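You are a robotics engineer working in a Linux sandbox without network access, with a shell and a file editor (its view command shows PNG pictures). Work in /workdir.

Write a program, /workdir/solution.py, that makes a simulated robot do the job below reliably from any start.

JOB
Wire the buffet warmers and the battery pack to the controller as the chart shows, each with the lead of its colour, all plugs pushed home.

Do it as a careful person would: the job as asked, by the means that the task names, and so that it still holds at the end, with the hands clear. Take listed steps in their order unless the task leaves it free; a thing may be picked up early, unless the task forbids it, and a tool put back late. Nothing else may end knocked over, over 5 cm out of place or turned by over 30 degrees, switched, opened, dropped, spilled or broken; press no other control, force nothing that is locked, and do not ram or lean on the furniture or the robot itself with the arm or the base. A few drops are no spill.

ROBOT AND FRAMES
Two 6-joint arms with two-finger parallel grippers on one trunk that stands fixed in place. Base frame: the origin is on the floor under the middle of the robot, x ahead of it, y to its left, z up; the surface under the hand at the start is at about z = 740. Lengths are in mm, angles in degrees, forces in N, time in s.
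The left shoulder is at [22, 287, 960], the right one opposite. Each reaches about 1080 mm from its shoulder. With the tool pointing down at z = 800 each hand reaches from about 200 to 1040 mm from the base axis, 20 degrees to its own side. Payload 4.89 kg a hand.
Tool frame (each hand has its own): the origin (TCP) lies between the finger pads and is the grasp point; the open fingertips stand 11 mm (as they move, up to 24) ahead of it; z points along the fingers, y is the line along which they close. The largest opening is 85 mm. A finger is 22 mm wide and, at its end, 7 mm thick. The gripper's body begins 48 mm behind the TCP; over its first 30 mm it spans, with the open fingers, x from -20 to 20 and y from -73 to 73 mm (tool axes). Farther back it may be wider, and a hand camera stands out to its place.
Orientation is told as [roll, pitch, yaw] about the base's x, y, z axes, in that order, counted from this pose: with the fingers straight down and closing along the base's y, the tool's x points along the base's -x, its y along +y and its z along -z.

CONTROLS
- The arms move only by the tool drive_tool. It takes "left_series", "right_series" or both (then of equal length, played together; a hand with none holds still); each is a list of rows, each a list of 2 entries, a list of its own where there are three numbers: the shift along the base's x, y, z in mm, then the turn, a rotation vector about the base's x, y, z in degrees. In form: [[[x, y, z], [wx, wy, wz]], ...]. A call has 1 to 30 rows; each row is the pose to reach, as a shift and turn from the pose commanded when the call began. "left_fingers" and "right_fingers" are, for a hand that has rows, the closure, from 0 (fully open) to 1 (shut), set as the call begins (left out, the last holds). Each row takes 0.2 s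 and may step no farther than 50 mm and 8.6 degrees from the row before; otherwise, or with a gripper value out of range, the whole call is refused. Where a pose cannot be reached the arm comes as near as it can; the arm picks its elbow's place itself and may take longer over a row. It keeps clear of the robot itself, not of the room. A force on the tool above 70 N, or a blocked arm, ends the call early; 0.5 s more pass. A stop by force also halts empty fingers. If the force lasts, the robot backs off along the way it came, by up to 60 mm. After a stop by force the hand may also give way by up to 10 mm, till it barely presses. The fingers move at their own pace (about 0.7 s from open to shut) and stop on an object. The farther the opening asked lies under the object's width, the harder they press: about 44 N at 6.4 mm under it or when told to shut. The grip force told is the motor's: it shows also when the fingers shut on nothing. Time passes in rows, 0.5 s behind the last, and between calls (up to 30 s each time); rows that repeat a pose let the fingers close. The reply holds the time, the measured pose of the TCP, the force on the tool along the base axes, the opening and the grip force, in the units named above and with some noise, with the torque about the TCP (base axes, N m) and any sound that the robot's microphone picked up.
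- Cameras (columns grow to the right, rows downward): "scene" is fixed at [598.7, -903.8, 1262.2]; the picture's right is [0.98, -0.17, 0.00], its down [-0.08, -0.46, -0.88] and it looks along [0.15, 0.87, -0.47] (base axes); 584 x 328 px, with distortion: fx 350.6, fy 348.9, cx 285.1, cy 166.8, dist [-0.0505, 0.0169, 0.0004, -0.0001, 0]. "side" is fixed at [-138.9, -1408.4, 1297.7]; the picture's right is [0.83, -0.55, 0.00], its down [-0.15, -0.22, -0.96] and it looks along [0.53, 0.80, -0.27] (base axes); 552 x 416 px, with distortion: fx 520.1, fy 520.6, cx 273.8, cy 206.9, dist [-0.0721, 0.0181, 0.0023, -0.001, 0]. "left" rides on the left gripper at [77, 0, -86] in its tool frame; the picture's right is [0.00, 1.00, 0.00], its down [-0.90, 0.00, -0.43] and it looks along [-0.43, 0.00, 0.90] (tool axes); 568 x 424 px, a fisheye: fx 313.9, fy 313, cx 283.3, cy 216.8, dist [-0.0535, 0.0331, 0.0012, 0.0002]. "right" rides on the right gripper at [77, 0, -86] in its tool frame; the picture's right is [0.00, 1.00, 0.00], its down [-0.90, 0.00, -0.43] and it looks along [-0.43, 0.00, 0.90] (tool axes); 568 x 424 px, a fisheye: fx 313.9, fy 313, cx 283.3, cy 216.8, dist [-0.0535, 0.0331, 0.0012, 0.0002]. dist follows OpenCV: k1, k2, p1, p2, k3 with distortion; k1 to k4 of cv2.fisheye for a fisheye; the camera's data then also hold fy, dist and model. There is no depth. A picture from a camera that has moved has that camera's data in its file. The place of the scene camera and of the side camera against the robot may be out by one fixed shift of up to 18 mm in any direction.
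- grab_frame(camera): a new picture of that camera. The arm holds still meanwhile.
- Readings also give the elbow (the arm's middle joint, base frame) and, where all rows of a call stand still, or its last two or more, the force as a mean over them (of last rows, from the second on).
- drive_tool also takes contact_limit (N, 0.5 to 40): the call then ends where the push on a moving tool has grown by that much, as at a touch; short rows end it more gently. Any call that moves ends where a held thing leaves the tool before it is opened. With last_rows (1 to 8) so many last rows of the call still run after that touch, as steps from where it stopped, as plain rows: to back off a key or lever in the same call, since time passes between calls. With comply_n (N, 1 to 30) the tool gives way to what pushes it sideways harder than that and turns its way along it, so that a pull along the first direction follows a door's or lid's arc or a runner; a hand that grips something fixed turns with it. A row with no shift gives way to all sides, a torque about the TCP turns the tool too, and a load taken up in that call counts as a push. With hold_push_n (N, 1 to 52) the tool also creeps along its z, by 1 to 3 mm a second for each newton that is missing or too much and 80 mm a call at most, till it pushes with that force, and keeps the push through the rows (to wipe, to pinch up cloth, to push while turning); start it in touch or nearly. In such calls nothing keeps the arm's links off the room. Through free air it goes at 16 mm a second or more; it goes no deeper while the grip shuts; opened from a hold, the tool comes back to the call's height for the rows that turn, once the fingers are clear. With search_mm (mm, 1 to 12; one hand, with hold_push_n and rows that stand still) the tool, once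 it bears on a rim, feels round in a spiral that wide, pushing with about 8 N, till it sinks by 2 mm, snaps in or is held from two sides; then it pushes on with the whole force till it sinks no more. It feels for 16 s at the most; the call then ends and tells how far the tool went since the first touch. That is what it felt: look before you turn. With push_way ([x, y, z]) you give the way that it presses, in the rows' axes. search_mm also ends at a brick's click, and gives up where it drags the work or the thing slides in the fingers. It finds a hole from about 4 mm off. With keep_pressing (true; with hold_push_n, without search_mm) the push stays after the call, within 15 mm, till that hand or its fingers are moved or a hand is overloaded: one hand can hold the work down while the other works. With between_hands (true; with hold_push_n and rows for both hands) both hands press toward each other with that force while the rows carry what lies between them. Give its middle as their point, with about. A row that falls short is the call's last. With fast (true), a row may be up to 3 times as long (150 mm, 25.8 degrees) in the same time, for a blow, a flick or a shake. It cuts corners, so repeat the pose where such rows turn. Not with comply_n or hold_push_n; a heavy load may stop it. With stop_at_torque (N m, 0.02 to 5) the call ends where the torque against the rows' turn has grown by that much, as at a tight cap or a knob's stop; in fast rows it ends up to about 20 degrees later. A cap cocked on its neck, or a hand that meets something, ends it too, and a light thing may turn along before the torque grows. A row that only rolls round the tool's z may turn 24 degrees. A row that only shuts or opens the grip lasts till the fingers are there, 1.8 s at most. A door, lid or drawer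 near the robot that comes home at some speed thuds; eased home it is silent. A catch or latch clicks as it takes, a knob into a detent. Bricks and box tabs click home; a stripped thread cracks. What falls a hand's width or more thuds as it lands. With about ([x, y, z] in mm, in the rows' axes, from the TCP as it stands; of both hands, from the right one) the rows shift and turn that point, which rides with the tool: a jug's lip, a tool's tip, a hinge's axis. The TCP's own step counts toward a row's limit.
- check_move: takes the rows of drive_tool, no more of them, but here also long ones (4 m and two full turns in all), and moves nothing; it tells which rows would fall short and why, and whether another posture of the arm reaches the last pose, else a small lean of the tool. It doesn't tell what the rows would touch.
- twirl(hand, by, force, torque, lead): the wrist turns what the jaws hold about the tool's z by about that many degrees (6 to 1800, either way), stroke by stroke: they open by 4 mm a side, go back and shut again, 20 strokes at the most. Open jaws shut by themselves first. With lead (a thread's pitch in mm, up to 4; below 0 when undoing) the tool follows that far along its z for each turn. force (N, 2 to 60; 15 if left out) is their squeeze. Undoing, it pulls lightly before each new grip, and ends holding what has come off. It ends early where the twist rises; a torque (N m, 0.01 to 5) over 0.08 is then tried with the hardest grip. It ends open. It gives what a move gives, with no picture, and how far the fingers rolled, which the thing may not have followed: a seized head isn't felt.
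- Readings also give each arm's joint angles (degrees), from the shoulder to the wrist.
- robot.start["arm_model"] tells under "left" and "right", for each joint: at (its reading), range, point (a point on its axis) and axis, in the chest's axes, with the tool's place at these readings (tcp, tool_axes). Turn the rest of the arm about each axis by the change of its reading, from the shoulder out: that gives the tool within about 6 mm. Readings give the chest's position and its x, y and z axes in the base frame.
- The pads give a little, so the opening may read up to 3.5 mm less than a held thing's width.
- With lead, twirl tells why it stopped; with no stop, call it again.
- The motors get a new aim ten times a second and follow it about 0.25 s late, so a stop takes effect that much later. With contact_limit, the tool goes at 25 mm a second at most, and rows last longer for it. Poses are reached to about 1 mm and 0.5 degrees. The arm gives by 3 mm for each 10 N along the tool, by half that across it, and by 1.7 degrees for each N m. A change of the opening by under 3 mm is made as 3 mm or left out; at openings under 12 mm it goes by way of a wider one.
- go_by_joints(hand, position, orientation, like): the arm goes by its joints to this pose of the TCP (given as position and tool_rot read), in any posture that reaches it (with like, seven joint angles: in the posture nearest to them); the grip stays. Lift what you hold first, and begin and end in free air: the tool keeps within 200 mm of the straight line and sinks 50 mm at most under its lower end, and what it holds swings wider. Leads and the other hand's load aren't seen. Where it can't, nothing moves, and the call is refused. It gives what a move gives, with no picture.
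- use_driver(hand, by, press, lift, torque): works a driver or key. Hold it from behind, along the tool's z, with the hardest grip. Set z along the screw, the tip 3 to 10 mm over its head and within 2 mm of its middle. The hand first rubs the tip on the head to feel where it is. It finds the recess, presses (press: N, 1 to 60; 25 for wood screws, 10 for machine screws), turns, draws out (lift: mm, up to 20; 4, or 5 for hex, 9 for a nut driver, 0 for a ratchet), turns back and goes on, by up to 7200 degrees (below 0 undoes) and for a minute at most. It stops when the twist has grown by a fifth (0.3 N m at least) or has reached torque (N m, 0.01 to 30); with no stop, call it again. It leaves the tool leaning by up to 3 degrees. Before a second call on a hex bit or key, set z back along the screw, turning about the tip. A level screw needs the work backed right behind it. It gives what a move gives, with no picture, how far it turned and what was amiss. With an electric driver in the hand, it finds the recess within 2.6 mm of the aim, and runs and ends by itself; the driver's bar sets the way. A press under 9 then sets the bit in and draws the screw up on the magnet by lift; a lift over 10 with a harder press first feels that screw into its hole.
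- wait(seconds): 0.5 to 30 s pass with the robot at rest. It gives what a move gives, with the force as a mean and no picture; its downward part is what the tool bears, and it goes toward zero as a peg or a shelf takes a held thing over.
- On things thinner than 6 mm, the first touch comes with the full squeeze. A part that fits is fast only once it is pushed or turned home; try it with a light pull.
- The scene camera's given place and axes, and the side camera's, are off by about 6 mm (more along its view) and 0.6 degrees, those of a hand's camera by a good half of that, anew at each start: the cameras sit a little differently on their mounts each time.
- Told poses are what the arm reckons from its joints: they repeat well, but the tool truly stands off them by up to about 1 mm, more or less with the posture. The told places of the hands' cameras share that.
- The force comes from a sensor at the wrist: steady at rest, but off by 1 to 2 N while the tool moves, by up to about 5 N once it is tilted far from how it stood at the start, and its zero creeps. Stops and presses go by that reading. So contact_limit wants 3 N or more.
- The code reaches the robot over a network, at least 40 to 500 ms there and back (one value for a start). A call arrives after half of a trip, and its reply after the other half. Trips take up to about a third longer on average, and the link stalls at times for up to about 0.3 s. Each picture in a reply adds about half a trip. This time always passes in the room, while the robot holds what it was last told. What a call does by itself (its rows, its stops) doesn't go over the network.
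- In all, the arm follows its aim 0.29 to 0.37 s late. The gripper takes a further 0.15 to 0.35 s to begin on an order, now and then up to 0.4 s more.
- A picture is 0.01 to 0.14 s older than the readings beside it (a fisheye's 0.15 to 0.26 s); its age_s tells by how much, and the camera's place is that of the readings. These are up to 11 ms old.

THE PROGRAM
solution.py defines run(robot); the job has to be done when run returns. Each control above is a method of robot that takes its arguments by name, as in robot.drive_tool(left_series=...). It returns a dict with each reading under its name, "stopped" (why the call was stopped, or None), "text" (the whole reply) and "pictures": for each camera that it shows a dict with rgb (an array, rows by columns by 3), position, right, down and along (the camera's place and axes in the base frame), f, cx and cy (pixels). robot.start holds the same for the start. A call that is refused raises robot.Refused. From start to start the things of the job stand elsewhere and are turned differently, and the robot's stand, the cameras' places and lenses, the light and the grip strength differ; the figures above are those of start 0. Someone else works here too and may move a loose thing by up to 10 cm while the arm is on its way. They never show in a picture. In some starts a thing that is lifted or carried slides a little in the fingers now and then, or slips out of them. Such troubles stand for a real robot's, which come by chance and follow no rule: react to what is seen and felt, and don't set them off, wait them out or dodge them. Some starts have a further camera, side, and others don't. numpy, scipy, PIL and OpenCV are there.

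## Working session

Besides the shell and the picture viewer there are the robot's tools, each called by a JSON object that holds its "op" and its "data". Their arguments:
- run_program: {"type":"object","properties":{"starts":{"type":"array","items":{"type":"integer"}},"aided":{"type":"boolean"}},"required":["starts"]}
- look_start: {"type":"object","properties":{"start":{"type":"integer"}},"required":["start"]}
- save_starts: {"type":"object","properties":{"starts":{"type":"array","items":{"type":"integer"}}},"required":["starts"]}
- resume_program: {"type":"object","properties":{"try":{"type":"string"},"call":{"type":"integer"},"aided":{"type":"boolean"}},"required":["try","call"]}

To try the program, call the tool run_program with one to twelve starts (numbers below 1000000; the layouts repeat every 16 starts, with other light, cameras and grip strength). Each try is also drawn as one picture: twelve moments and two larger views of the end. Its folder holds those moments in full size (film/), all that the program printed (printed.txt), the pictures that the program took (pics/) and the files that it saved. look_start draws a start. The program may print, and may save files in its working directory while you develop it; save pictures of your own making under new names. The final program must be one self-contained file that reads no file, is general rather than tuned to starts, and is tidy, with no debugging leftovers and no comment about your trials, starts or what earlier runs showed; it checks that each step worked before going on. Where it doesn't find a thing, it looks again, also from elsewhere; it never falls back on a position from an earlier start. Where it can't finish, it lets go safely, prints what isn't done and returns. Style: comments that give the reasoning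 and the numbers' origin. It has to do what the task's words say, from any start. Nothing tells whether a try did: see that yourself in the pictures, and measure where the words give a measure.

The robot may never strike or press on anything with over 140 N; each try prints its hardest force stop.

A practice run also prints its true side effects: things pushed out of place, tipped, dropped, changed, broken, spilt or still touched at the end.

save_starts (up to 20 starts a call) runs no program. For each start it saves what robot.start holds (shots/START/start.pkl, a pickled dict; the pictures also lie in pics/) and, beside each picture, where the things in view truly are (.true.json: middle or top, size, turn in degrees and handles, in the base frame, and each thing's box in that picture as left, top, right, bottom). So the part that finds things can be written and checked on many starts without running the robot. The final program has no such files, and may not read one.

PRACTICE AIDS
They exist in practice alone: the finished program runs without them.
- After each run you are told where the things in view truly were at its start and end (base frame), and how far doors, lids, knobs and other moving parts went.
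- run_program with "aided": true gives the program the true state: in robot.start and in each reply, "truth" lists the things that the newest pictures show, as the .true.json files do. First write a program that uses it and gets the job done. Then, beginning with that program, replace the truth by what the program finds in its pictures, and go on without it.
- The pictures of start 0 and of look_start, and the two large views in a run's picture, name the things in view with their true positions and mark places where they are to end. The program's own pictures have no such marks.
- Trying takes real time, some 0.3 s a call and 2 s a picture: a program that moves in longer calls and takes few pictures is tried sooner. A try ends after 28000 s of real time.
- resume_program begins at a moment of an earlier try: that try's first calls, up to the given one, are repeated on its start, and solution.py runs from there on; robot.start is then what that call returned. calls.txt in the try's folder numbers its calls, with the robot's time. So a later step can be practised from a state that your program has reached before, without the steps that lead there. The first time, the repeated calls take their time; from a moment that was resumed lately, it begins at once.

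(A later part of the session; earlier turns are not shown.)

{"op": "run_program", "data": {"starts": [144,145,146,148,149,151,152,157,158,159]}}

```text
start 144: the program ran to its end; ended at 800 s after 341 calls; force stops 0; side effects: none; picture: runs/030_start144/film.png
truly, at the start (base frame, mm): red lead middle [657.0, -436.0, 743.0]; red plug middle [672.0, -291.0, 747.0], turned 22.0 degrees; red plug middle [712.0, -301.0, 747.0], turned 62.0 degrees; blue lead middle [687.0, 319.0, 743.0]; blue plug middle [707.0, 175.0, 747.0], turned 93.0 degrees; blue plug middle [747.0, 187.0, 747.0], turned 97.0 degrees; yellow lead middle [814.0, 118.0, 743.0]; yellow plug middle [805.0, -49.0, 747.0], turned 82.0 degrees; yellow plug middle [847.0, -46.0, 747.0], turned 122.0 degrees; green lead middle [735.0, -79.0, 743.0]; green plug middle [700.0, 31.0, 747.0], turned 132.0 degrees; green plug middle [741.0, 41.0, 747.0], turned 104.0 degrees; white lead middle [770.0, -287.0, 743.0]; white plug middle [772.0, -118.0, 747.0], turned -128.0 degrees; white plug middle [809.0, -138.0, 747.0], turned 40.0 degrees; battery pack middle [897.0, -487.0, 791.0], turned -79.0 degrees
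truly, at the end (base frame, mm): red lead middle [771.0, 162.0, 759.0]; red plug middle [886.0, 25.0, 782.0], turned 80.0 degrees; red plug middle [849.0, 326.0, 782.0], turned 166.0 degrees; blue lead middle [746.0, 122.0, 759.0]; blue plug middle [886.0, 70.0, 782.0], turned 156.0 degrees; blue plug middle [886.0, 188.0, 782.0], turned 88.0 degrees; yellow lead middle [747.0, -174.0, 759.0]; yellow plug middle [886.0, -20.0, 782.0], turned -128.0 degrees; yellow plug middle [844.0, -347.0, 782.0], turned -107.0 degrees; green lead middle [758.0, -126.0, 762.0]; green plug middle [885.0, -65.0, 782.0], turned 34.0 degrees; green plug middle [844.0, -217.0, 782.0], turned 31.0 degrees; white lead middle [741.0, -316.0, 765.0]; white plug middle [886.0, -110.0, 782.0], turned -106.0 degrees; white plug middle [842.0, -500.0, 782.0], turned 22.0 degrees

start 145: the program ran to its end; ended at 848 s after 365 calls; force stops 0; side effects: none; picture: runs/030_start145/film.png
truly, at the start (base frame, mm): red lead middle [636.0, -410.0, 743.0]; red plug middle [649.0, -265.0, 747.0], turned 70.0 degrees; red plug middle [690.0, -275.0, 747.0], turned 101.0 degrees; blue lead middle [647.0, 325.0, 743.0]; blue plug middle [642.0, 180.0, 747.0], turned 81.0 degrees; blue plug middle [683.0, 184.0, 747.0], turned 92.0 degrees; yellow lead middle [726.0, 120.0, 743.0]; yellow plug middle [713.0, -47.0, 747.0], turned 82.0 degrees; yellow plug middle [755.0, -45.0, 747.0], turned 121.0 degrees; green lead middle [678.0, -76.0, 745.0]; green plug middle [699.0, 25.0, 747.0], turned 164.0 degrees; green plug middle [741.0, 24.0, 747.0], turned -118.0 degrees; white lead middle [776.0, -323.0, 743.0]; white plug middle [740.0, -173.0, 747.0], turned 151.0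 degrees; white plug middle [777.0, -153.0, 747.0], turned 107.0 degrees; milk warmer middle [882.0, 191.0, 781.0], turned -85.0 degrees
truly, at the end (base frame, mm): red lead middle [696.0, 169.0, 763.0]; red plug middle [827.0, 25.0, 781.0], turned -2.0 degrees; red plug middle [795.0, 334.0, 782.0], turned 113.0 degrees; blue lead middle [696.0, 114.0, 756.0]; blue plug middle [819.0, 185.0, 782.0], turned 170.0 degrees; blue plug middle [833.0, 69.0, 782.0], turned -148.0 degrees; yellow lead middle [708.0, -198.0, 765.0]; yellow plug middle [835.0, -375.0, 782.0], turned 14.0 degrees; yellow plug middle [823.0, -20.0, 782.0], turned 121.0 degrees; green lead middle [728.0, -130.0, 764.0]; green plug middle [817.0, -65.0, 782.0], turned -24.0 degrees; green plug middle [836.0, -228.0, 782.0], turned -161.0 degrees; white lead middle [713.0, -306.0, 761.0]; white plug middle [812.0, -503.0, 782.0], turned 94.0 degrees; white plug middle [812.0, -110.0, 782.0], turned -63.0 degrees

start 146: the program ran to its end; ended at 1037 s after 386 calls; force stops 0; side effects: none; picture: runs/030_start146/film.png
truly, at the start (base frame, mm): red lead middle [748.0, -345.0, 743.0]; red plug middle [702.0, -215.0, 747.0], turned 155.0 degrees; red plug middle [740.0, -198.0, 747.0], turned 112.0 degrees; blue lead middle [623.0, 350.0, 735.0]; blue plug middle [669.0, 214.0, 747.0], turned -119.0 degrees; blue plug middle [707.0, 233.0, 747.0], turned -145.0 degrees; yellow lead middle [769.0, 190.0, 742.0]; yellow plug middle [770.0, 20.0, 747.0], turned 160.0 degrees; yellow plug middle [807.0, 39.0, 747.0], turned 123.0 degrees; green lead middle [731.0, 20.0, 747.0]; green plug middle [773.0, 127.0, 747.0], turned -124.0 degrees; green plug middle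 [811.0, 108.0, 747.0], turned -119.0 degrees; white lead middle [818.0, -290.0, 743.0]; white plug middle [807.0, -133.0, 747.0], turned 118.0 degrees; white plug middle [848.0, -122.0, 747.0], turned 84.0 degrees
truly, at the end (base frame, mm): red lead middle [741.0, 262.0, 772.0]; red plug middle [886.0, 125.0, 782.0], turned 156.0 degrees; red plug middle [830.0, 422.0, 782.0], turned -81.0 degrees; blue lead middle [746.0, 223.0, 758.0]; blue plug middle [886.0, 170.0, 782.0], turned 152.0 degrees; blue plug middle [885.0, 288.0, 782.0], turned -38.0 degrees; yellow lead middle [735.0, -98.0, 775.0]; yellow plug middle [836.0, -278.0, 782.0], turned 96.0 degrees; yellow plug middle [885.0, 80.0, 782.0], turned 44.0 degrees; green lead middle [791.0, -43.0, 767.0]; green plug middle [885.0, -127.0, 782.0], turned 93.0 degrees; green plug middle [886.0, 35.0, 782.0], turned -90.0 degrees; white lead middle [781.0, -216.0, 754.0]; white plug middle [822.0, -398.0, 783.0], turned 168.0 degrees; white plug middle [884.0, -11.0, 782.0], turned -3.0 degrees

start 148: the program ran to its end; ended at 4207 s after 1789 calls; force stops 0; side effects: none; picture: runs/030_start148/film.png
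truly, at the start (base frame, mm): red lead middle [637.0, -368.0, 743.0]; red plug middle [653.0, -224.0, 747.0], turned 69.0 degrees; red plug middle [694.0, -235.0, 747.0], turned 100.0 degrees; blue lead middle [645.0, 359.0, 743.0]; blue plug middle [651.0, 213.0, 747.0], turned 88.0 degrees; blue plug middle [692.0, 221.0, 747.0], turned 92.0 degrees; yellow lead middle [752.0, 212.0, 743.0]; yellow plug middle [734.0, 46.0, 747.0], turned 79.0 degrees; yellow plug middle [776.0, 47.0, 747.0], turned 119.0 degrees; green lead middle [648.0, -24.0, 743.0]; green plug middle [626.0, 92.0, 747.0], turned 147.0 degrees; green plug middle [668.0, 93.0, 747.0], turned 116.0 degrees; white lead middle [753.0, -335.0, 743.0]; white plug middle [738.0, -172.0, 747.0], turned 101.0 degrees; white plug middle [780.0, -167.0, 747.0], turned 95.0 degrees; battery pack middle [862.0, -450.0, 791.0], turned -87.0 degrees
truly, at the end (base frame, mm): red lead middle [736.0, 312.0, 764.0]; red plug middle [835.0, 382.0, 782.0], turned 90.0 degrees; red plug middle [754.0, 187.0, 758.0], turned 6.0 degrees; blue lead middle [703.0, 184.0, 755.0]; blue plug middle [834.0, 237.0, 781.0], turned -172.0 degrees; blue plug middle [832.0, 117.0, 782.0], turned -170.0 degrees; yellow lead middle [693.0, -155.0, 758.0]; yellow plug middle [835.0, -325.0, 782.0], turned 177.0 degrees; yellow plug middle [817.0, 27.0, 782.0], turned 98.0 degrees; green lead middle [703.0, -96.0, 769.0]; green plug middle [806.0, -187.0, 782.0], turned 29.0 degrees; green plug middle [736.0, -59.0, 770.0], turned 72.0 degrees; white lead middle [729.0, -234.0, 768.0]; white plug middle [799.0, -452.0, 782.0], turned -54.0 degrees; white plug middle [802.0, -61.0, 781.0], turned 47.0 degrees
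green lead: the socket doesn't show
green lead: the socket doesn't show
green lead: the socket doesn't show
green lead: the socket doesn't show
red lead: the socket doesn't show
red lead: the socket doesn't show
red lead: the socket doesn't show
red lead: the socket doesn't show
red lead: the socket doesn't show
red lead: the socket doesn't show
red lead: the socket doesn't show
red lead: the socket doesn't show
green lead: the socket doesn't show
green lead: the socket doesn't show
green lead: the socket doesn't show
green lead: the socket doesn't show
green lead: the socket doesn't show
green lead: the socket doesn't show
green lead: the socket doesn't show
green lead: the socket doesn't show
red lead: the socket doesn't show
red lead: the socket doesn't show
red lead: the socket doesn't show
red lead: the socket doesn't show
green lead: the socket doesn't show
green lead: the socket doesn't show
green lead: the socket doesn't show
green lead: the socket doesn't show
red lead: the socket doesn't show
red lead: the socket doesn't show
red lead: the socket doesn't show
red lead: the socket doesn't show
Not done: the red plug in the controller.
Not done: the green plug in the controller.

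start 149: the program ran to its end; ended at 965 s after 407 calls; force stops 0; side effects: none; picture: runs/030_start149/film.png
truly, at the start (base frame, mm): red lead middle [737.0, -380.0, 743.0]; red plug middle [657.0, -260.0, 747.0], turned 95.0 degrees; red plug middle [695.0, -242.0, 747.0], turned 136.0 degrees; blue lead middle [621.0, 316.0, 743.0]; blue plug middle [645.0, 172.0, 747.0], turned -135.0 degrees; blue plug middle [684.0, 185.0, 747.0], turned -72.0 degrees; yellow lead middle [717.0, 116.0, 743.0]; yellow plug middle [744.0, -49.0, 747.0], turned -59.0 degrees; yellow plug middle [785.0, -37.0, 747.0], turned -74.0 degrees; green lead middle [656.0, -189.0, 743.0]; green plug middle [651.0, -91.0, 747.0], turned 127.0 degrees; green plug middle [691.0, -104.0, 747.0], turned -39.0 degrees; white lead middle [828.0, -245.0, 787.0]; white plug middle [775.0, -118.0, 747.0], turned 6.0 degrees; white plug middle [815.0, -106.0, 747.0], turned 138.0 degrees; egg warmer middle [883.0, -378.0, 781.0], turned -95.0 degrees
truly, at the end (base frame, mm): red lead middle [700.0, 160.0, 772.0]; red plug middle [794.0, 327.0, 782.0], turned 36.0 degrees; red plug middle [836.0, 25.0, 782.0], turned 77.0 degrees; blue lead middle [689.0, 125.0, 755.0]; blue plug middle [836.0, 70.0, 782.0], turned 179.0 degrees; blue plug middle [819.0, 181.0, 782.0], turned -175.0 degrees; yellow lead middle [689.0, -184.0, 757.0]; yellow plug middle [834.0, -21.0, 781.0], turned 14.0 degrees; yellow plug middle [808.0, -371.0, 782.0], turned -127.0 degrees; green lead middle [742.0, -162.0, 757.0]; green plug middle [835.0, -66.0, 782.0], turned -20.0 degrees; green plug middle [835.0, -232.0, 781.0], turned 0.0 degrees; white lead middle [699.0,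 -323.0, 753.0]; white plug middle [836.0, -111.0, 782.0], turned -31.0 degrees; white plug middle [800.0, -505.0, 782.0], turned 78.0 degrees; battery pack middle [873.0, -521.0, 791.0], turned -102.0 degrees

start 151: the program ran to its end; ended at 1119 s after 506 calls; force stops 0; side effects: none; picture: runs/030_start151/film.png
truly, at the start (base frame, mm): red lead middle [698.0, -320.0, 743.0]; red plug middle [674.0, -177.0, 747.0], turned 83.0 degrees; red plug middle [716.0, -176.0, 747.0], turned 122.0 degrees; blue lead middle [766.0, 365.0, 743.0]; blue plug middle [711.0, 238.0, 747.0], turned 36.0 degrees; blue plug middle [748.0, 218.0, 747.0], turned 77.0 degrees; yellow lead middle [783.0, 240.0, 743.0]; yellow plug middle [778.0, 73.0, 747.0], turned 84.0 degrees; yellow plug middle [820.0, 77.0, 747.0], turned 124.0 degrees; green lead middle [695.0, -85.0, 743.0]; green plug middle [666.0, 27.0, 747.0], turned -24.0 degrees; green plug middle [707.0, 20.0, 747.0], turned -29.0 degrees; white lead middle [789.0, -290.0, 743.0]; white plug middle [794.0, -123.0, 747.0], turned 112.0 degrees; white plug middle [836.0, -130.0, 747.0], turned 92.0 degrees; battery pack middle [891.0, -412.0, 791.0], turned -100.0 degrees
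truly, at the end (base frame, mm): red lead middle [763.0, 258.0, 763.0]; red plug middle [842.0, 419.0, 782.0], turned -87.0 degrees; red plug middle [886.0, 114.0, 782.0], turned -105.0 degrees; blue lead middle [748.0, 206.0, 758.0]; blue plug middle [886.0, 159.0, 782.0], turned -144.0 degrees; blue plug middle [885.0, 287.0, 782.0], turned -141.0 degrees; yellow lead middle [743.0, -100.0, 766.0]; yellow plug middle [885.0, -260.0, 782.0], turned -136.0 degrees; yellow plug middle [886.0, 69.0, 782.0], turned 59.0 degrees; green lead middle [781.0, -67.0, 761.0]; green plug middle [886.0, 24.0, 782.0], turned -40.0 degrees; green plug middle [885.0, -128.0, 782.0], turned -161.0 degrees; white lead middle [727.0, -189.0, 760.0]; white plug middle [818.0, -399.0, 781.0], turned 5.0 degrees; white plug middle [885.0, -21.0, 781.0], turned -179.0 degrees
red lead: the socket doesn't show

start 152: the program ran to its end; ended at 970 s after 364 calls; force stops 0; side effects: none; picture: runs/030_start152/film.png
truly, at the start (base frame, mm): red lead middle [724.0, -395.0, 743.0]; red plug middle [705.0, -251.0, 747.0], turned 95.0 degrees; red plug middle [747.0, -251.0, 747.0], turned 114.0 degrees; blue lead middle [662.0, 299.0, 743.0]; blue plug middle [644.0, 154.0, 747.0], turned 78.0 degrees; blue plug middle [686.0, 155.0, 747.0], turned 82.0 degrees; yellow lead middle [791.0, 162.0, 743.0]; yellow plug middle [748.0, 16.0, 747.0], turned 2.0 degrees; yellow plug middle [784.0, -7.0, 747.0], turned 79.0 degrees; green lead middle [667.0, -83.0, 743.0]; green plug middle [622.0, 24.0, 747.0], turned 122.0 degrees; green plug middle [662.0, 36.0, 747.0], turned 110.0 degrees; white lead middle [682.0, -259.0, 744.0]; white plug middle [716.0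, -97.0, 747.0], turned -108.0 degrees; white plug middle [756.0, -110.0, 747.0], turned 74.0 degrees; milk warmer middle [881.0, 244.0, 781.0], turned -81.0 degrees
truly, at the end (base frame, mm): red lead middle [719.0, 227.0, 767.0]; red plug middle [829.0, 72.0, 782.0], turned 110.0 degrees; red plug middle [819.0, 386.0, 783.0], turned 173.0 degrees; blue lead middle [691.0, 160.0, 756.0]; blue plug middle [808.0, 232.0, 782.0], turned -116.0 degrees; blue plug middle [833.0, 118.0, 782.0], turned 171.0 degrees; yellow lead middle [758.0, -168.0, 754.0]; yellow plug middle [808.0, -341.0, 783.0], turned -5.0 degrees; yellow plug middle [825.0, 28.0, 782.0], turned -18.0 degrees; green lead middle [719.0, -94.0, 769.0]; green plug middle [819.0, -185.0, 782.0], turned 66.0 degrees; green plug middle [821.0, -17.0, 782.0], turned 85.0 degrees; white lead middle [697.0, -269.0, 768.0]; white plug middle [817.0, -62.0, 782.0], turned -96.0 degrees; white plug middle [835.0, -450.0, 782.0], turned -35.0 degrees

start 157: the program ran to its end; ended at 922 s after 389 calls; force stops 0; side effects: none; picture: runs/030_start157/film.png
truly, at the start (base frame, mm): red lead middle [575.0, -396.0, 734.0]; red plug middle [645.0, -270.0, 748.0], turned -127.0 degrees; red plug middle [678.0, -296.0, 747.0], turned -52.0 degrees; blue lead middle [682.0, 360.0, 744.0]; blue plug middle [666.0, 216.0, 747.0], turned -105.0 degrees; blue plug middle [696.0, 217.0, 751.0], turned 24.0 degrees; yellow lead middle [713.0, 217.0, 743.0]; yellow plug middle [765.0, 59.0, 747.0], turned 84.0 degrees; yellow plug middle [803.0, 76.0, 747.0], turned 126.0 degrees; green lead middle [591.0, -102.0, 742.0]; green plug middle [619.0, 12.0, 747.0], turned -112.0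 degrees; green plug middle [657.0, -5.0, 747.0], turned -22.0 degrees; white lead middle [666.0, -211.0, 743.0]; white plug middle [720.0, -52.0, 747.0], turned 84.0 degrees; white plug middle [758.0, -71.0, 747.0], turned 72.0 degrees; egg warmer middle [842.0, -361.0, 781.0], turned -92.0 degrees
truly, at the end (base frame, mm): red lead middle [704.0, 172.0, 761.0]; red plug middle [804.0, 333.0, 782.0], turned 18.0 degrees; red plug middle [836.0, 25.0, 782.0], turned 55.0 degrees; blue lead middle [703.0, 129.0, 757.0]; blue plug middle [835.0, 187.0, 782.0], turned -165.0 degrees; blue plug middle [835.0, 70.0, 782.0], turned 162.0 degrees; yellow lead middle [728.0, -200.0, 769.0]; yellow plug middle [835.0, -364.0, 781.0], turned -91.0 degrees; yellow plug middle [835.0, -20.0, 781.0], turned 11.0 degrees; green lead middle [726.0, -150.0, 767.0]; green plug middle [813.0, -230.0, 782.0], turned -86.0 degrees; green plug middle [836.0, -66.0, 782.0], turned -81.0 degrees; white lead middle [710.0, -303.0, 757.0]; white plug middle [785.0, -502.0, 782.0], turned 88.0 degrees; white plug middle [836.0, -111.0, 782.0], turned -59.0 degrees; battery pack middle [860.0, -496.0, 791.0], turned -85.0 degrees

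start 158: the program ran to its end; ended at 949 s after 356 calls; force stops 0; side effects: none; picture: runs/030_start158/film.png
truly, at the start (base frame, mm): red lead middle [675.0, -292.0, 744.0]; red plug middle [705.0, -144.0, 747.0], turned 48.0 degrees; red plug middle [718.0, -165.0, 747.0], turned -83.0 degrees; blue lead middle [762.0, 418.0, 743.0]; blue plug middle [754.0, 273.0, 747.0], turned 80.0 degrees; blue plug middle [795.0, 276.0, 747.0], turned 91.0 degrees; yellow lead middle [754.0, 185.0, 743.0]; yellow plug middle [756.0, 18.0, 747.0], turned 97.0 degrees; yellow plug middle [797.0, 24.0, 747.0], turned 126.0 degrees; green lead middle [735.0, 15.0, 745.0]; green plug middle [730.0, 111.0, 747.0], turned 86.0 degrees; green plug middle [769.0, 128.0, 747.0], turned -141.0 degrees; white lead middle [750.0, -239.0, 743.0]; white plug middle [804.0, -86.0, 747.0], turned -171.0 degrees; white plug middle [844.0, -97.0, 747.0], turned 65.0 degrees; milk warmer middle [960.0, 288.0, 781.0], turned -90.0 degrees
truly, at the end (base frame, mm): red lead middle [753.0, 276.0, 758.0]; red plug middle [885.0, 125.0, 781.0], turned 90.0 degrees; red plug middle [849.0, 432.0, 782.0], turned -125.0 degrees; blue lead middle [754.0, 225.0, 756.0]; blue plug middle [885.0, 288.0, 782.0], turned -169.0 degrees; blue plug middle [886.0, 170.0, 782.0], turned -134.0 degrees; yellow lead middle [755.0, -95.0, 766.0]; yellow plug middle [886.0, 79.0, 782.0], turned 106.0 degrees; yellow plug middle [853.0, -276.0, 782.0], turned -87.0 degrees; green lead middle [789.0, -54.0, 773.0]; green plug middle [885.0, -128.0, 781.0], turned 10.0 degrees; green plug middle [886.0, 35.0, 782.0], turned -129.0 degrees; white lead middle [746.0, -202.0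, 759.0]; white plug middle [845.0, -404.0, 782.0], turned 65.0 degrees; white plug middle [886.0, -10.0, 782.0], turned 90.0 degrees

start 159: the program ran to its end; ended at 1227 s after 451 calls; force stops 0; side effects: none; picture: runs/030_start159/film.png
truly, at the start (base frame, mm): red lead middle [677.0, -366.0, 743.0]; red plug middle [689.0, -221.0, 747.0], turned 69.0 degrees; red plug middle [730.0, -230.0, 747.0], turned 102.0 degrees; blue lead middle [719.0, 297.0, 743.0]; blue plug middle [667.0, 162.0, 747.0], turned 64.0 degrees; blue plug middle [708.0, 152.0, 747.0], turned 68.0 degrees; yellow lead middle [801.0, 235.0, 743.0]; yellow plug middle [767.0, 77.0, 747.0], turned 60.0 degrees; yellow plug middle [807.0, 66.0, 747.0], turned 89.0 degrees; green lead middle [736.0, -129.0, 743.0]; green plug middle [795.0, -41.0, 747.0], turned 122.0 degrees; green plug middle [833.0, -58.0, 747.0], turned 10.0 degrees; white lead middle [808.0, -298.0, 743.0]; white plug middle [767.0, -135.0, 747.0], turned 137.0 degrees; white plug middle [809.0, -130.0, 747.0], turned 109.0 degrees; milk warmer middle [926.0, 246.0, 781.0], turned -84.0 degrees
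truly, at the end (base frame, mm): red lead middle [752.0, 230.0, 772.0]; red plug middle [841.0, 383.0, 782.0], turned -107.0 degrees; red plug middle [885.0, 75.0, 782.0], turned 90.0 degrees; blue lead middle [735.0, 167.0, 755.0]; blue plug middle [885.0, 120.0, 782.0], turned 162.0 degrees; blue plug middle [861.0, 239.0, 782.0], turned -179.0 degrees; yellow lead middle [735.0, -143.0, 768.0]; yellow plug middle [853.0, -322.0, 782.0], turned 85.0 degrees; yellow plug middle [885.0, 30.0, 781.0], turned 91.0 degrees; green lead middle [770.0, -91.0, 773.0]; green plug middle [853.0, -183.0, 782.0], turned 53.0 degrees; green plug middle [885.0, -15.0, 782.0], turned 90.0 degrees; white lead middle [769.0, -244.0, 757.0]; white plug middle [862.0, -444.0, 782.0], turned 79.0 degrees; white plug middle [885.0, -60.0, 782.0], turned 68.0 degrees
yellow lead: the plug no longer lies where it was seen
yellow lead: the plug no longer lies where it was seen
red lead: the jaws closed on 18.9 mm
red lead: the jaws closed on 18.2 mm
```

View /workdir/runs/030_start148/film.png

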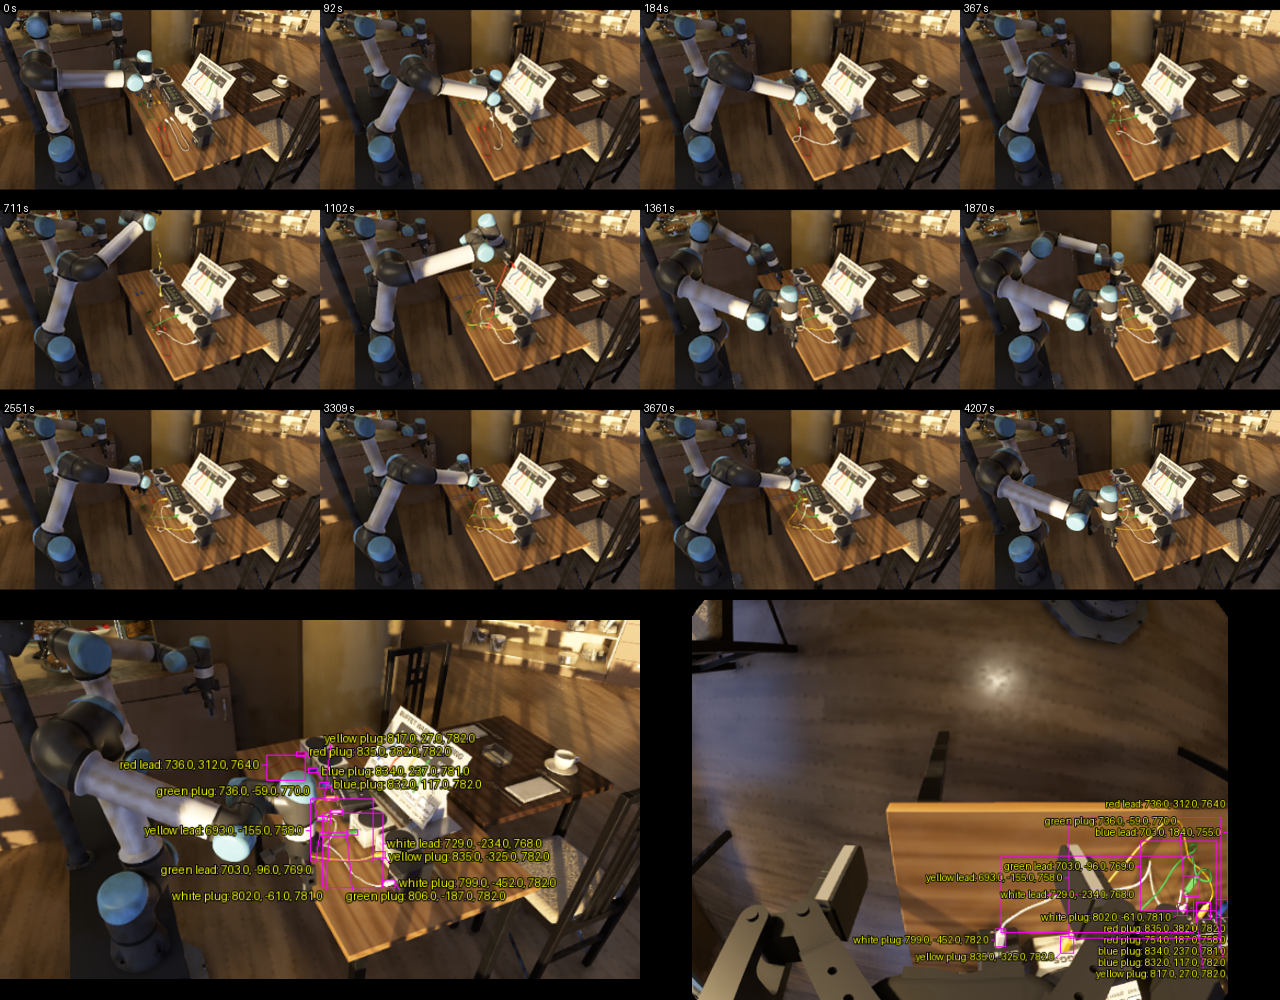

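```bash
cd /workdir && ls runs/030_start148 && ls runs/030_start148/pics | wc -l && sed -n 420,760p solution.py
```

```text
calls.txt
film
film.png
pics
printed.txt
solution.py
1248

    Each dark dot is put at the sockets' height and its surroundings are read in rings
    on an upright face: a socket is a dark hole in an even, light ring, with a darker
    front (controller, battery) or a yet lighter one (warmer) round that.
    """
    image = grey(view)
    log = np.log(image + 20)
    dots = np.max([cv2.GaussianBlur(log, (0, 0), 2 * s) - cv2.GaussianBlur(log, (0, 0), s) for s in (1.3, 2.2, 3.6)], 0)
    rows, columns = np.nonzero((dots == cv2.dilate(dots, np.ones((7, 7)))) & (dots > 0.07) & ~view.hand_mask())
    pixels = np.c_[columns, rows].astype(float)
    points = view.on_level(pixels, level)
    kept = view.scale(points) > 0.6
    if near is not None:
        kept &= np.linalg.norm(points - near, axis=1) < within
    steps = np.arange(-12.0, 12.1, 0.5)
    across, upward = np.meshgrid(steps, steps)
    radius = np.hypot(across, upward)
    found = []
    for point in points[kept]:
        for _ in range(4):      # centre on the hole
            patch = view.sample(image, face_grid(point, heading, steps, steps))
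            ring = patch[(radius > 5.2) & (radius < 7.2)]
            hole = patch[radius < 1.6].mean()
            weight = np.clip((hole + np.percentile(ring, 20)) / 2 - patch, 0, None) * (radius < 4.5) + 1e-9
            point = face_grid(point, heading, np.average(across, weights=weight),
                              np.average(upward, weights=weight))[0, 0]
        front = np.median(patch[(radius > 10.8) & (radius < 12)])
        low, middle = np.percentile(ring, (3, 50))
        if middle - hole < 25 or low - hole < 0.3 * (middle - hole):
            continue
        model = np.select([radius < HOLE_RADIUS, radius < RING_RADIUS], [hole, middle], front).astype(np.float32)
        model = cv2.GaussianBlur(model, (0, 0), 2.0 / view.scale(point))
        likeness = np.corrcoef(model[radius < 12], patch[radius < 12])[0, 1]
        inner = np.corrcoef(model[radius < 8], patch[radius < 8])[0, 1]
        if (likeness + inner) / 2 > 0.55 and all(np.linalg.norm(view.project(point) - f[1]) > 3 for f in found):
            found.append(((likeness + inner) / 2, view.project(point), front > 0.8 * middle))
    return sorted(found, key=lambda f: -f[0])


def meet(views, pixels):
    """The point where the rays of these pixels cross, strays left out; None if they don't."""
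    lines = [(view.place, view.rays(pixel)) for view, pixel in zip(views, pixels)]
    while len(lines) > 1:
        across = [np.eye(3) - np.outer(ray, ray) for _, ray in lines]
        point = np.linalg.lstsq(sum(across), sum(a @ eye for a, (eye, _) in zip(across, lines)), rcond=None)[0]
        misses = [np.linalg.norm(a @ (point - eye)) for a, (eye, _) in zip(across, lines)]
        if max(misses) < 2.5:
            return point
        del lines[np.argmax(misses)]
    return None


def face_heading(views, box):
    """The heading at which the print and the edges of the box's front run level."""
    width, height = BOX_FRONT[box.kind]
    across = np.arange(6 - width / 2, width / 2 - 6)
    upward = np.arange(-SOCKET_HEIGHT - 3, height - SOCKET_HEIGHT - 4, 0.5)
    headings = np.arange(-40.0, 40.1, 1.0)
    scores = np.zeros(len(headings))
    for view in views:
        image = cv2.GaussianBlur(np.log(grey(view) + 20), (0, 0), 0.7)
        image[swell(view.hand_mask(), 3)] = np.nan
        for k, heading in enumerate(headings):
            patch = view.sample(image, face_grid(box.front, heading, across, upward), np.nan)
            rise = np.tanh(np.nan_to_num(patch[2:] - patch[:-2]) / 0.15)
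            scores[k] += (rise.mean(1) ** 2).sum()
    k = int(np.clip(np.argmax(scores), 1, len(scores) - 2))
    before, best, after = scores[k - 1:k + 2]
    return headings[k] + np.clip((before - after) / (2 * (before - 2 * best + after) - 1e-12), -1, 1)


def empty_sockets(views, table):
    """The rings that show in at least two of the pictures, as (point, on a light box)."""
    level = table + SOCKET_HEIGHT
    sightings = [(view, pixel, light, view.on_level(pixel, level))
                 for view in views for likeness, pixel, light in rings_in(view, level) if likeness > 0.7]
    sockets = []
    while sightings:
        groups = [[s for s in sightings if np.linalg.norm(s[3] - seed[3]) < 14] for seed in sightings]
        group = max(groups, key=len)
        sightings = [s for s in sightings if all(s is not member for member in group)]
        if len({id(s[0]) for s in group}) > 1:
            point = meet([s[0] for s in group], [s[1] for s in group])
            if point is not None and abs(point[2] - level) < 8:
                sockets.append((point, np.mean([s[2] for s in group]) >= 0.5))
    return sockets


def find_boxes(views, table):
    """The appliances from left to right, found by their sockets while all are empty."""
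    sockets = empty_sockets(views, table)
    dark = sorted((p for p, light in sockets if not light), key=lambda p: p[1])
    boxes = [Box("warmer", p, 0.0) for p, light in sockets if light]
    boxes += [Box("battery", p, 0.0) for p in dark if sum(np.linalg.norm(p - q) < 1.3 * PORT_PITCH for q in dark) == 1]
    for box in boxes:
        box.heading = face_heading([v for v in views if v.scale(box.front) > 0.7], box)
    for k in range(len(dark) - 4):
        row = np.array(dark[k:k + 5])
        if np.all(abs(np.linalg.norm(np.diff(row, axis=0), axis=1) - PORT_PITCH) < 5):
            boxes.append(Box("controller", row.mean(0), heading_of(row[4] - row[0]) - 90))
    return sorted(boxes, key=lambda b: -b.front[1])


# ---------------------------------------------------------------- leads and plugs
# A plug is a square body with a pin ahead and a sleeve behind, where the cable leaves.
# Sizes in mm from the middle of the body, measured in close pictures and by the jaws.

PLUG_HALF_LENGTH, PLUG_HALF_WIDTH = 15.0, 7.0
PIN_TIP, SLEEVE_END = 26.0, 27.0
CABLE_RADIUS = 2.5
LEAD_LENGTHS = {"red": 525.0, "yellow": 615.0, "green": 420.0, "blue": 535.0, "white": 620.0}   # plug to plug
EDGE_RADIUS = 3.0
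SLEEVE = np.array([(-16.0, 4.6), (-19.0, 4.1), (-22.0, 3.6), (-25.0, 3.0)])      # rows of x and radius
PIN = np.array([(17.0, 2.75), (20.0, 2.75), (24.0, 2.75)])
PLUG_CORE = (corners((-1, 1), (-1, 1), (-1, 1))      # the body's corners, inside its rounded edges
             * (np.array([PLUG_HALF_LENGTH, PLUG_HALF_WIDTH, PLUG_HALF_WIDTH]) - EDGE_RADIUS))


class Plug:
    def __init__(self, colour, centre, heading, pitch=0.0, roll=0.0):
        self.colour, self.centre = colour, np.array(centre, float)
        self.heading, self.pitch, self.roll = wrapped(heading), pitch, roll

    def at(self, points):
        """From the plug's own frame (x toward the pin) to the base frame."""
        return np.asarray(points, float) @ frame(self.heading, self.pitch, self.roll).T + self.centre

    def local(self, points):
        return (points - self.centre) @ frame(self.heading, self.pitch)

    def distance(self, points, behind=PLUG_HALF_LENGTH, ahead=PLUG_HALF_LENGTH):
        """From the plug's axis."""
        local = self.local(points)
        return np.linalg.norm(local - np.clip(local, (-behind, 0, 0), (ahead, 0, 0)), axis=-1)


class Sight:
    """A picture sorted by the leads' colours."""

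    def __init__(self, view, boxes, table):
        self.view, self.boxes, self.maps = view, boxes, {}
        self.plug_pixels = 20.0 * view.focal[0] / max(view.place[2] - table, 120.0)
        self.labels = colour_labels(view.rgb, self.plug_pixels)
        self.gleam = (view.rgb[..., 0] > 240) & (view.rgb[..., 2] > 130)
        self.hand = swell(view.hand_mask(), 2)
        self.labels[self.hand] = NOTHING
        # White can't be told from the white warmers or the white print on the other boxes.
        self.on_boxes = view.outline([box.block(2.5) for box in boxes])
        self.labels[self.on_boxes & (self.labels == COLOURS.index("white"))] = NOTHING

    def unseen(self, colour):
        return self.hand | self.on_boxes if colour == "white" else self.hand

    def others(self, colour):
        """The other leads. Small patches are left out: they are pins and gleams."""
        if ("others", colour) not in self.maps:
            patches, _ = ndimage.label(~np.isin(self.labels, (NOTHING, COLOURS.index(colour))), np.ones((3, 3)))
            large = np.bincount(patches.ravel()) > 0.25 * self.plug_pixels ** 2
            self.maps["others", colour] = (patches > 0) & large[patches]
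        return self.maps["others", colour]

    def inset(self, colour):
        """How many pixels inside a patch of that colour each pixel lies; negative outside."""
        if colour not in self.maps:
            own = self.labels == COLOURS.index(colour)
            # A crossing cable or a gleam must not cut a plug in two.
            bridged = cv2.morphologyEx(np.uint8(own), cv2.MORPH_CLOSE,
                                       cv2.getStructuringElement(cv2.MORPH_ELLIPSE, (15, 15)))
            own |= (bridged > 0) & swell(self.others(colour), 2)
            own |= swell(own, 3) & self.gleam & (colour != "white")
            gaps, _ = ndimage.label(~own)
            own |= (np.bincount(gaps.ravel()) < 60)[gaps]
            inside, outside = (cv2.distanceTransform(np.uint8(m), cv2.DIST_L2, cv2.DIST_MASK_PRECISE)
                               for m in (own, ~own))
            self.maps[colour] = cv2.GaussianBlur(np.where(own, inside - 0.5, 0.5 - outside), (0, 0), 0.6)
        return self.maps[colour]

    def thickness(self, colour, points):
        """The inset in mm at these points; NaN where this picture can't tell."""
        pixels = self.view.project(points)
        scale = self.view.scale(points)
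        inset = read_pixels(self.inset(colour), pixels, np.nan) / scale
        inset[scale < 0.62] = np.nan        # a cable under 3 pixels wide loses its colour
        inset[read_pixels(self.unseen(colour).view(np.uint8), pixels) > 0] = np.nan
        doubtful = (read_pixels(self.on_boxes.view(np.uint8), pixels) > 0) & (inset < 0)
        covered = np.any([box.hides(self.view.place, points[doubtful]) for box in self.boxes], 0)
        inset[doubtful] = np.where(covered, np.nan, inset[doubtful])
        return inset

    def outline(self, plug):
        """Points of the body and the sleeve (in the plug's frame) that should lie on the colour's edge."""
        view, eye = self.view, (self.view.place - plug.centre) @ frame(plug.heading, plug.pitch, plug.roll)
        core = PLUG_CORE[cv2.convexHull(np.float32(view.project(plug.at(PLUG_CORE))), returnPoints=False)[:, 0]]
        sides = np.roll(core, -1, 0) - core
        outward = unit(np.cross(sides, eye - core))
        outward *= np.sign((outward * core).sum(1))[:, None]
        body = [core + EDGE_RADIUS * unit(outward * share + np.roll(outward, 1, 0) * (1 - share))
                for share in (0, 0.5, 1)]
        body = np.vstack(body + [core + EDGE_RADIUS * outward + share * sides for share in (0.2, 0.4, 0.6, 0.8)])
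        pixels = view.project(plug.at(body))
        ends = np.vstack([SLEEVE, PIN])
        apart = np.linalg.norm(pixels[:, None] - view.project(plug.at(ends[:, :1] * (1, 0, 0))), axis=2)
        body = body[np.all(apart > (ends[:, 1] + 1.2) * view.scale(plug.centre), 1)]
        sleeve = np.vstack([SLEEVE[1:, :1] * (1, 0, 0) + side * SLEEVE[1:, 1:] * unit(np.cross(eye, (1, 0, 0)))
                            for side in (1, -1)])
        hull = cv2.convexHull(np.float32(pixels))
        sleeve = sleeve[[cv2.pointPolygonTest(hull, tuple(p), True) < -2 for p in view.project(plug.at(sleeve))]]
        points = np.vstack([body, sleeve])
        return points[view.sample(swell(self.unseen(plug.colour), 1).view(np.uint8), plug.at(points), 1.0) == 0]

    def misses(self, plug, outline, widening):
        """By how many mm the colour reaches beyond the outline."""
        return (self.view.sample(self.inset(plug.colour), plug.at(outline)) - widening) / self.view.scale(plug.centre)


def links(cloud, within):
    """Graph of the distances between neighbouring points."""
    tree = cKDTree(cloud[:, :3])
    return tree.sparse_distance_matrix(tree, within, output_type="coo_matrix")


def tempered(misses, gate):
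    """Misses far beyond the gate count for little more than those at it (Cauchy's loss)."""
    return np.sign(misses) * gate * np.sqrt(np.log1p((misses / gate) ** 2))


def descend(faults, state, steps, rounds=4):
    """Damped Gauss-Newton, with differences wide enough to span a picture's grain."""
    now = faults(state)
    for _ in range(rounds):
        slopes = np.array([faults(state + step) - faults(state - step) for step in np.diag(steps)]).T / 2
        change = -np.linalg.solve(slopes.T @ slopes + 0.01 * np.eye(len(state)), slopes.T @ now) * steps
        trials = [(trial, faults(trial)) for trial in (state + change, state + change / 3)]
        state, now = min([(state, now)] + trials, key=lambda trial: trial[1] @ trial[1])
    return state, now


class Survey:
    """What several pictures, taken while nothing moved, tell about the leads.

    A point lies in a lead if it falls on that colour in each picture that shows it.
    The least of its insets is the radius of the ball that fits there: 2.5 mm in a
    cable, 7 mm in a plug.
    """

    def __init__(self, sights, table, edge=None):
        """With `edge`, the x of the table's edge, it takes in what hangs down before that."""
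        self.sights, self.table, self.edge = sights, table, edge
        self.clouds, self.found = {}, {}

    def thickness(self, colour, points):
        insets = np.sort([sight.thickness(colour, points) for sight in self.sights], 0)
        seen = np.isfinite(insets).sum(0)
        # One picture in five may be wrong. Two agree by chance too often to be believed in mid-air.
        least = np.take_along_axis(insets, (seen // 5)[None], 0)[0]
        return np.where(seen >= np.where(abs(points[..., 2] - self.table) < 16, 2, 3), least, np.nan)

    def cloud(self, colour):
        """Points along the middle of that lead, as rows of x, y, z and radius."""
        if colour not in self.clouds:
            heights, found = np.arange(CABLE_RADIUS - (300.0 if self.edge else 0.0), 125.0, 2.0), [np.zeros((0, 4))]
            for sight in self.sights:
                inset = sight.inset(colour)
                ridge = np.argwhere((inset > 0) & (inset > cv2.dilate(inset, np.ones((3, 3))) - 0.3))[:, ::-1]
                ridge = ridge[np.unique(ridge // 4, axis=0, return_index=True)[1]].astype(float)
                if len(ridge):
                    points = sight.view.on_level(ridge[:, None], self.table + heights[:, None])
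                    radii = np.nan_to_num(self.thickness(colour, points), nan=-9.0)
                    radii[(heights < 0) & (points[..., 0] > (self.edge or 0.0) + 40)] = -9.0
                    # Where several heights fit alike, the one nearest to the table's top is taken.
                    best = np.arange(len(ridge)), np.argmax(radii - 0.6 * np.tanh(abs(heights) / 30), 1)
                    found.append(np.c_[points[best], radii[best]][radii[best] > 0.3])
            found = np.vstack(found)
            found = found[np.argsort(-found[:, 3])]
            found = found[found[:, 0] < max(box.front[0] for box in self.sights[0].boxes) + BOX_DEPTH - 15]
            found = found[np.sort(np.unique(found[:, :3] // 3, axis=0, return_index=True)[1])]
            pieces = connected_components(links(found, 8.0))[1]
            crumbs = (np.bincount(pieces)[pieces] < 12) & (found[:, 3] < 5.0)       # pins and tinted shadows
            self.clouds[colour] = found[~crumbs]
        return self.clouds[colour]

    def plugs(self, colour):
        if colour not in self.found:
            cloud, fits = self.cloud(colour), []
            seeds = cloud[cloud[:, 3] > 5.0, :3]
            for _ in range(6):
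                if not len(seeds):
                    break
                plug, agreement = self.fit(self.guess(colour, seeds[0]))
                if agreement > 0.6 and all(other.distance(plug.centre) > 10 for _, other in fits):
                    fits.append((agreement, plug))
                    seeds = seeds[np.r_[True, plug.distance(seeds[1:], SLEEVE_END) > 9]]
                seeds = seeds[np.linalg.norm(seeds - seeds[0], axis=1) > 10]
            self.found[colour] = [plug for _, plug in sorted(fits, key=lambda f: -f[0])[:2]]
        return self.found[colour]

    def clutter(self):
        return np.vstack([self.cloud(colour) for colour in COLOURS])

    def runs(self, colour, start, or_straight=False):
        """For each point of the cloud its distance along the lead from `start`.

        Hidden stretches are bridged up to 90 mm. Beyond a longer one the distance is
        infinite, or with `or_straight` that of the straight line.
        """
        cloud = self.cloud(colour)
        graph = links(cloud, 24.0).maximum(minimum_spanning_tree(links(cloud, 90.0)))
        straight = np.linalg.norm(cloud[:, :3] - start, axis=1)
        runs = straight.min() + dijkstra(graph, directed=False, indices=np.argmin(straight))
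        return np.where(np.isinf(runs) & or_straight, straight, runs)

    def lies_on(self, upper, lower):
        """By how many mm the one lead's underside is the higher round the places where the two cross."""
        clouds = self.cloud(upper), self.cloud(lower)
        crossings = clouds[0][np.any(np.linalg.norm(clouds[0][:, None, :2] - clouds[1][:, :2], axis=2) < 10, 1), :2]
        if not len(crossings):
            return 0.0
        near = [cloud[cKDTree(crossings).query(cloud[:, :2])[0] < 13] for cloud in clouds]
        return float(np.subtract(*[np.mean(points[:, 2] - np.maximum(points[:, 3] - 1, CABLE_RADIUS))
                                   for points in near]))

    def guess(self, colour, seed):
        """The best of many poses round the seed: probes in the plug want colour, those round it none."""
        inner = np.array([(x, 0, 0, r) for x, r in ((12, 3), (9, 5.5), (5, 6), (0, 6), (-5, 6), (-9, 6), (-13, 4),
                                                    (-19, 2.5), (-23, 2), (-27, 1), (-31, 0.5), (-35, 0))])
        outer = np.array([(x, side * y, 0, r) for side in (1, -1)
                          for x, y, r in ((30, 0, -2), (19, 7, -1), (11, 11, -1), (0, 11, -1),
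                                          (-11, 11, -1), (-21, 8, -1))])
        low = seed - 54.0
        field = self.thickness(colour, low + 3.0 * np.moveaxis(np.indices((37, 37, 37)), 0, -1))
        centres = seed + corners(np.arange(-12, 13, 2), np.arange(-12, 13, 2), (-4, -2, 0, 2, 4))
        centres = np.vstack([seed, centres[self.thickness(colour, centres) > 5.0]])
        turns = corners(np.arange(0, 360, 12), (0, -20, 20, -45, -70))
        probes = np.array([np.vstack([inner, outer])[:, :3] @ frame(*turn).T for turn in turns])
        cells = (centres[:, None, None] + probes - low) / 3.0
        radii = ndimage.map_coordinates(field, np.moveaxis(cells, -1, 0), order=1, cval=np.nan)
        faults = np.concatenate([inner[:, 3] - radii[..., :len(inner)], radii[..., len(inner):] - outer[:, 3]], -1)
        sunk = self.table + PLUG_HALF_WIDTH + 12 * abs(np.sin(np.radians(turns[:, 1]))) - centres[:, 2:]
        cost = np.nan_to_num(np.clip(faults, 0, 3), nan=1.0).sum(-1)
        cost += abs(turns[:, 1]) / 20 + np.clip(sunk - 1, 0, None)
        centre, turn = np.unravel_index(np.argmin(cost), cost.shape)
```

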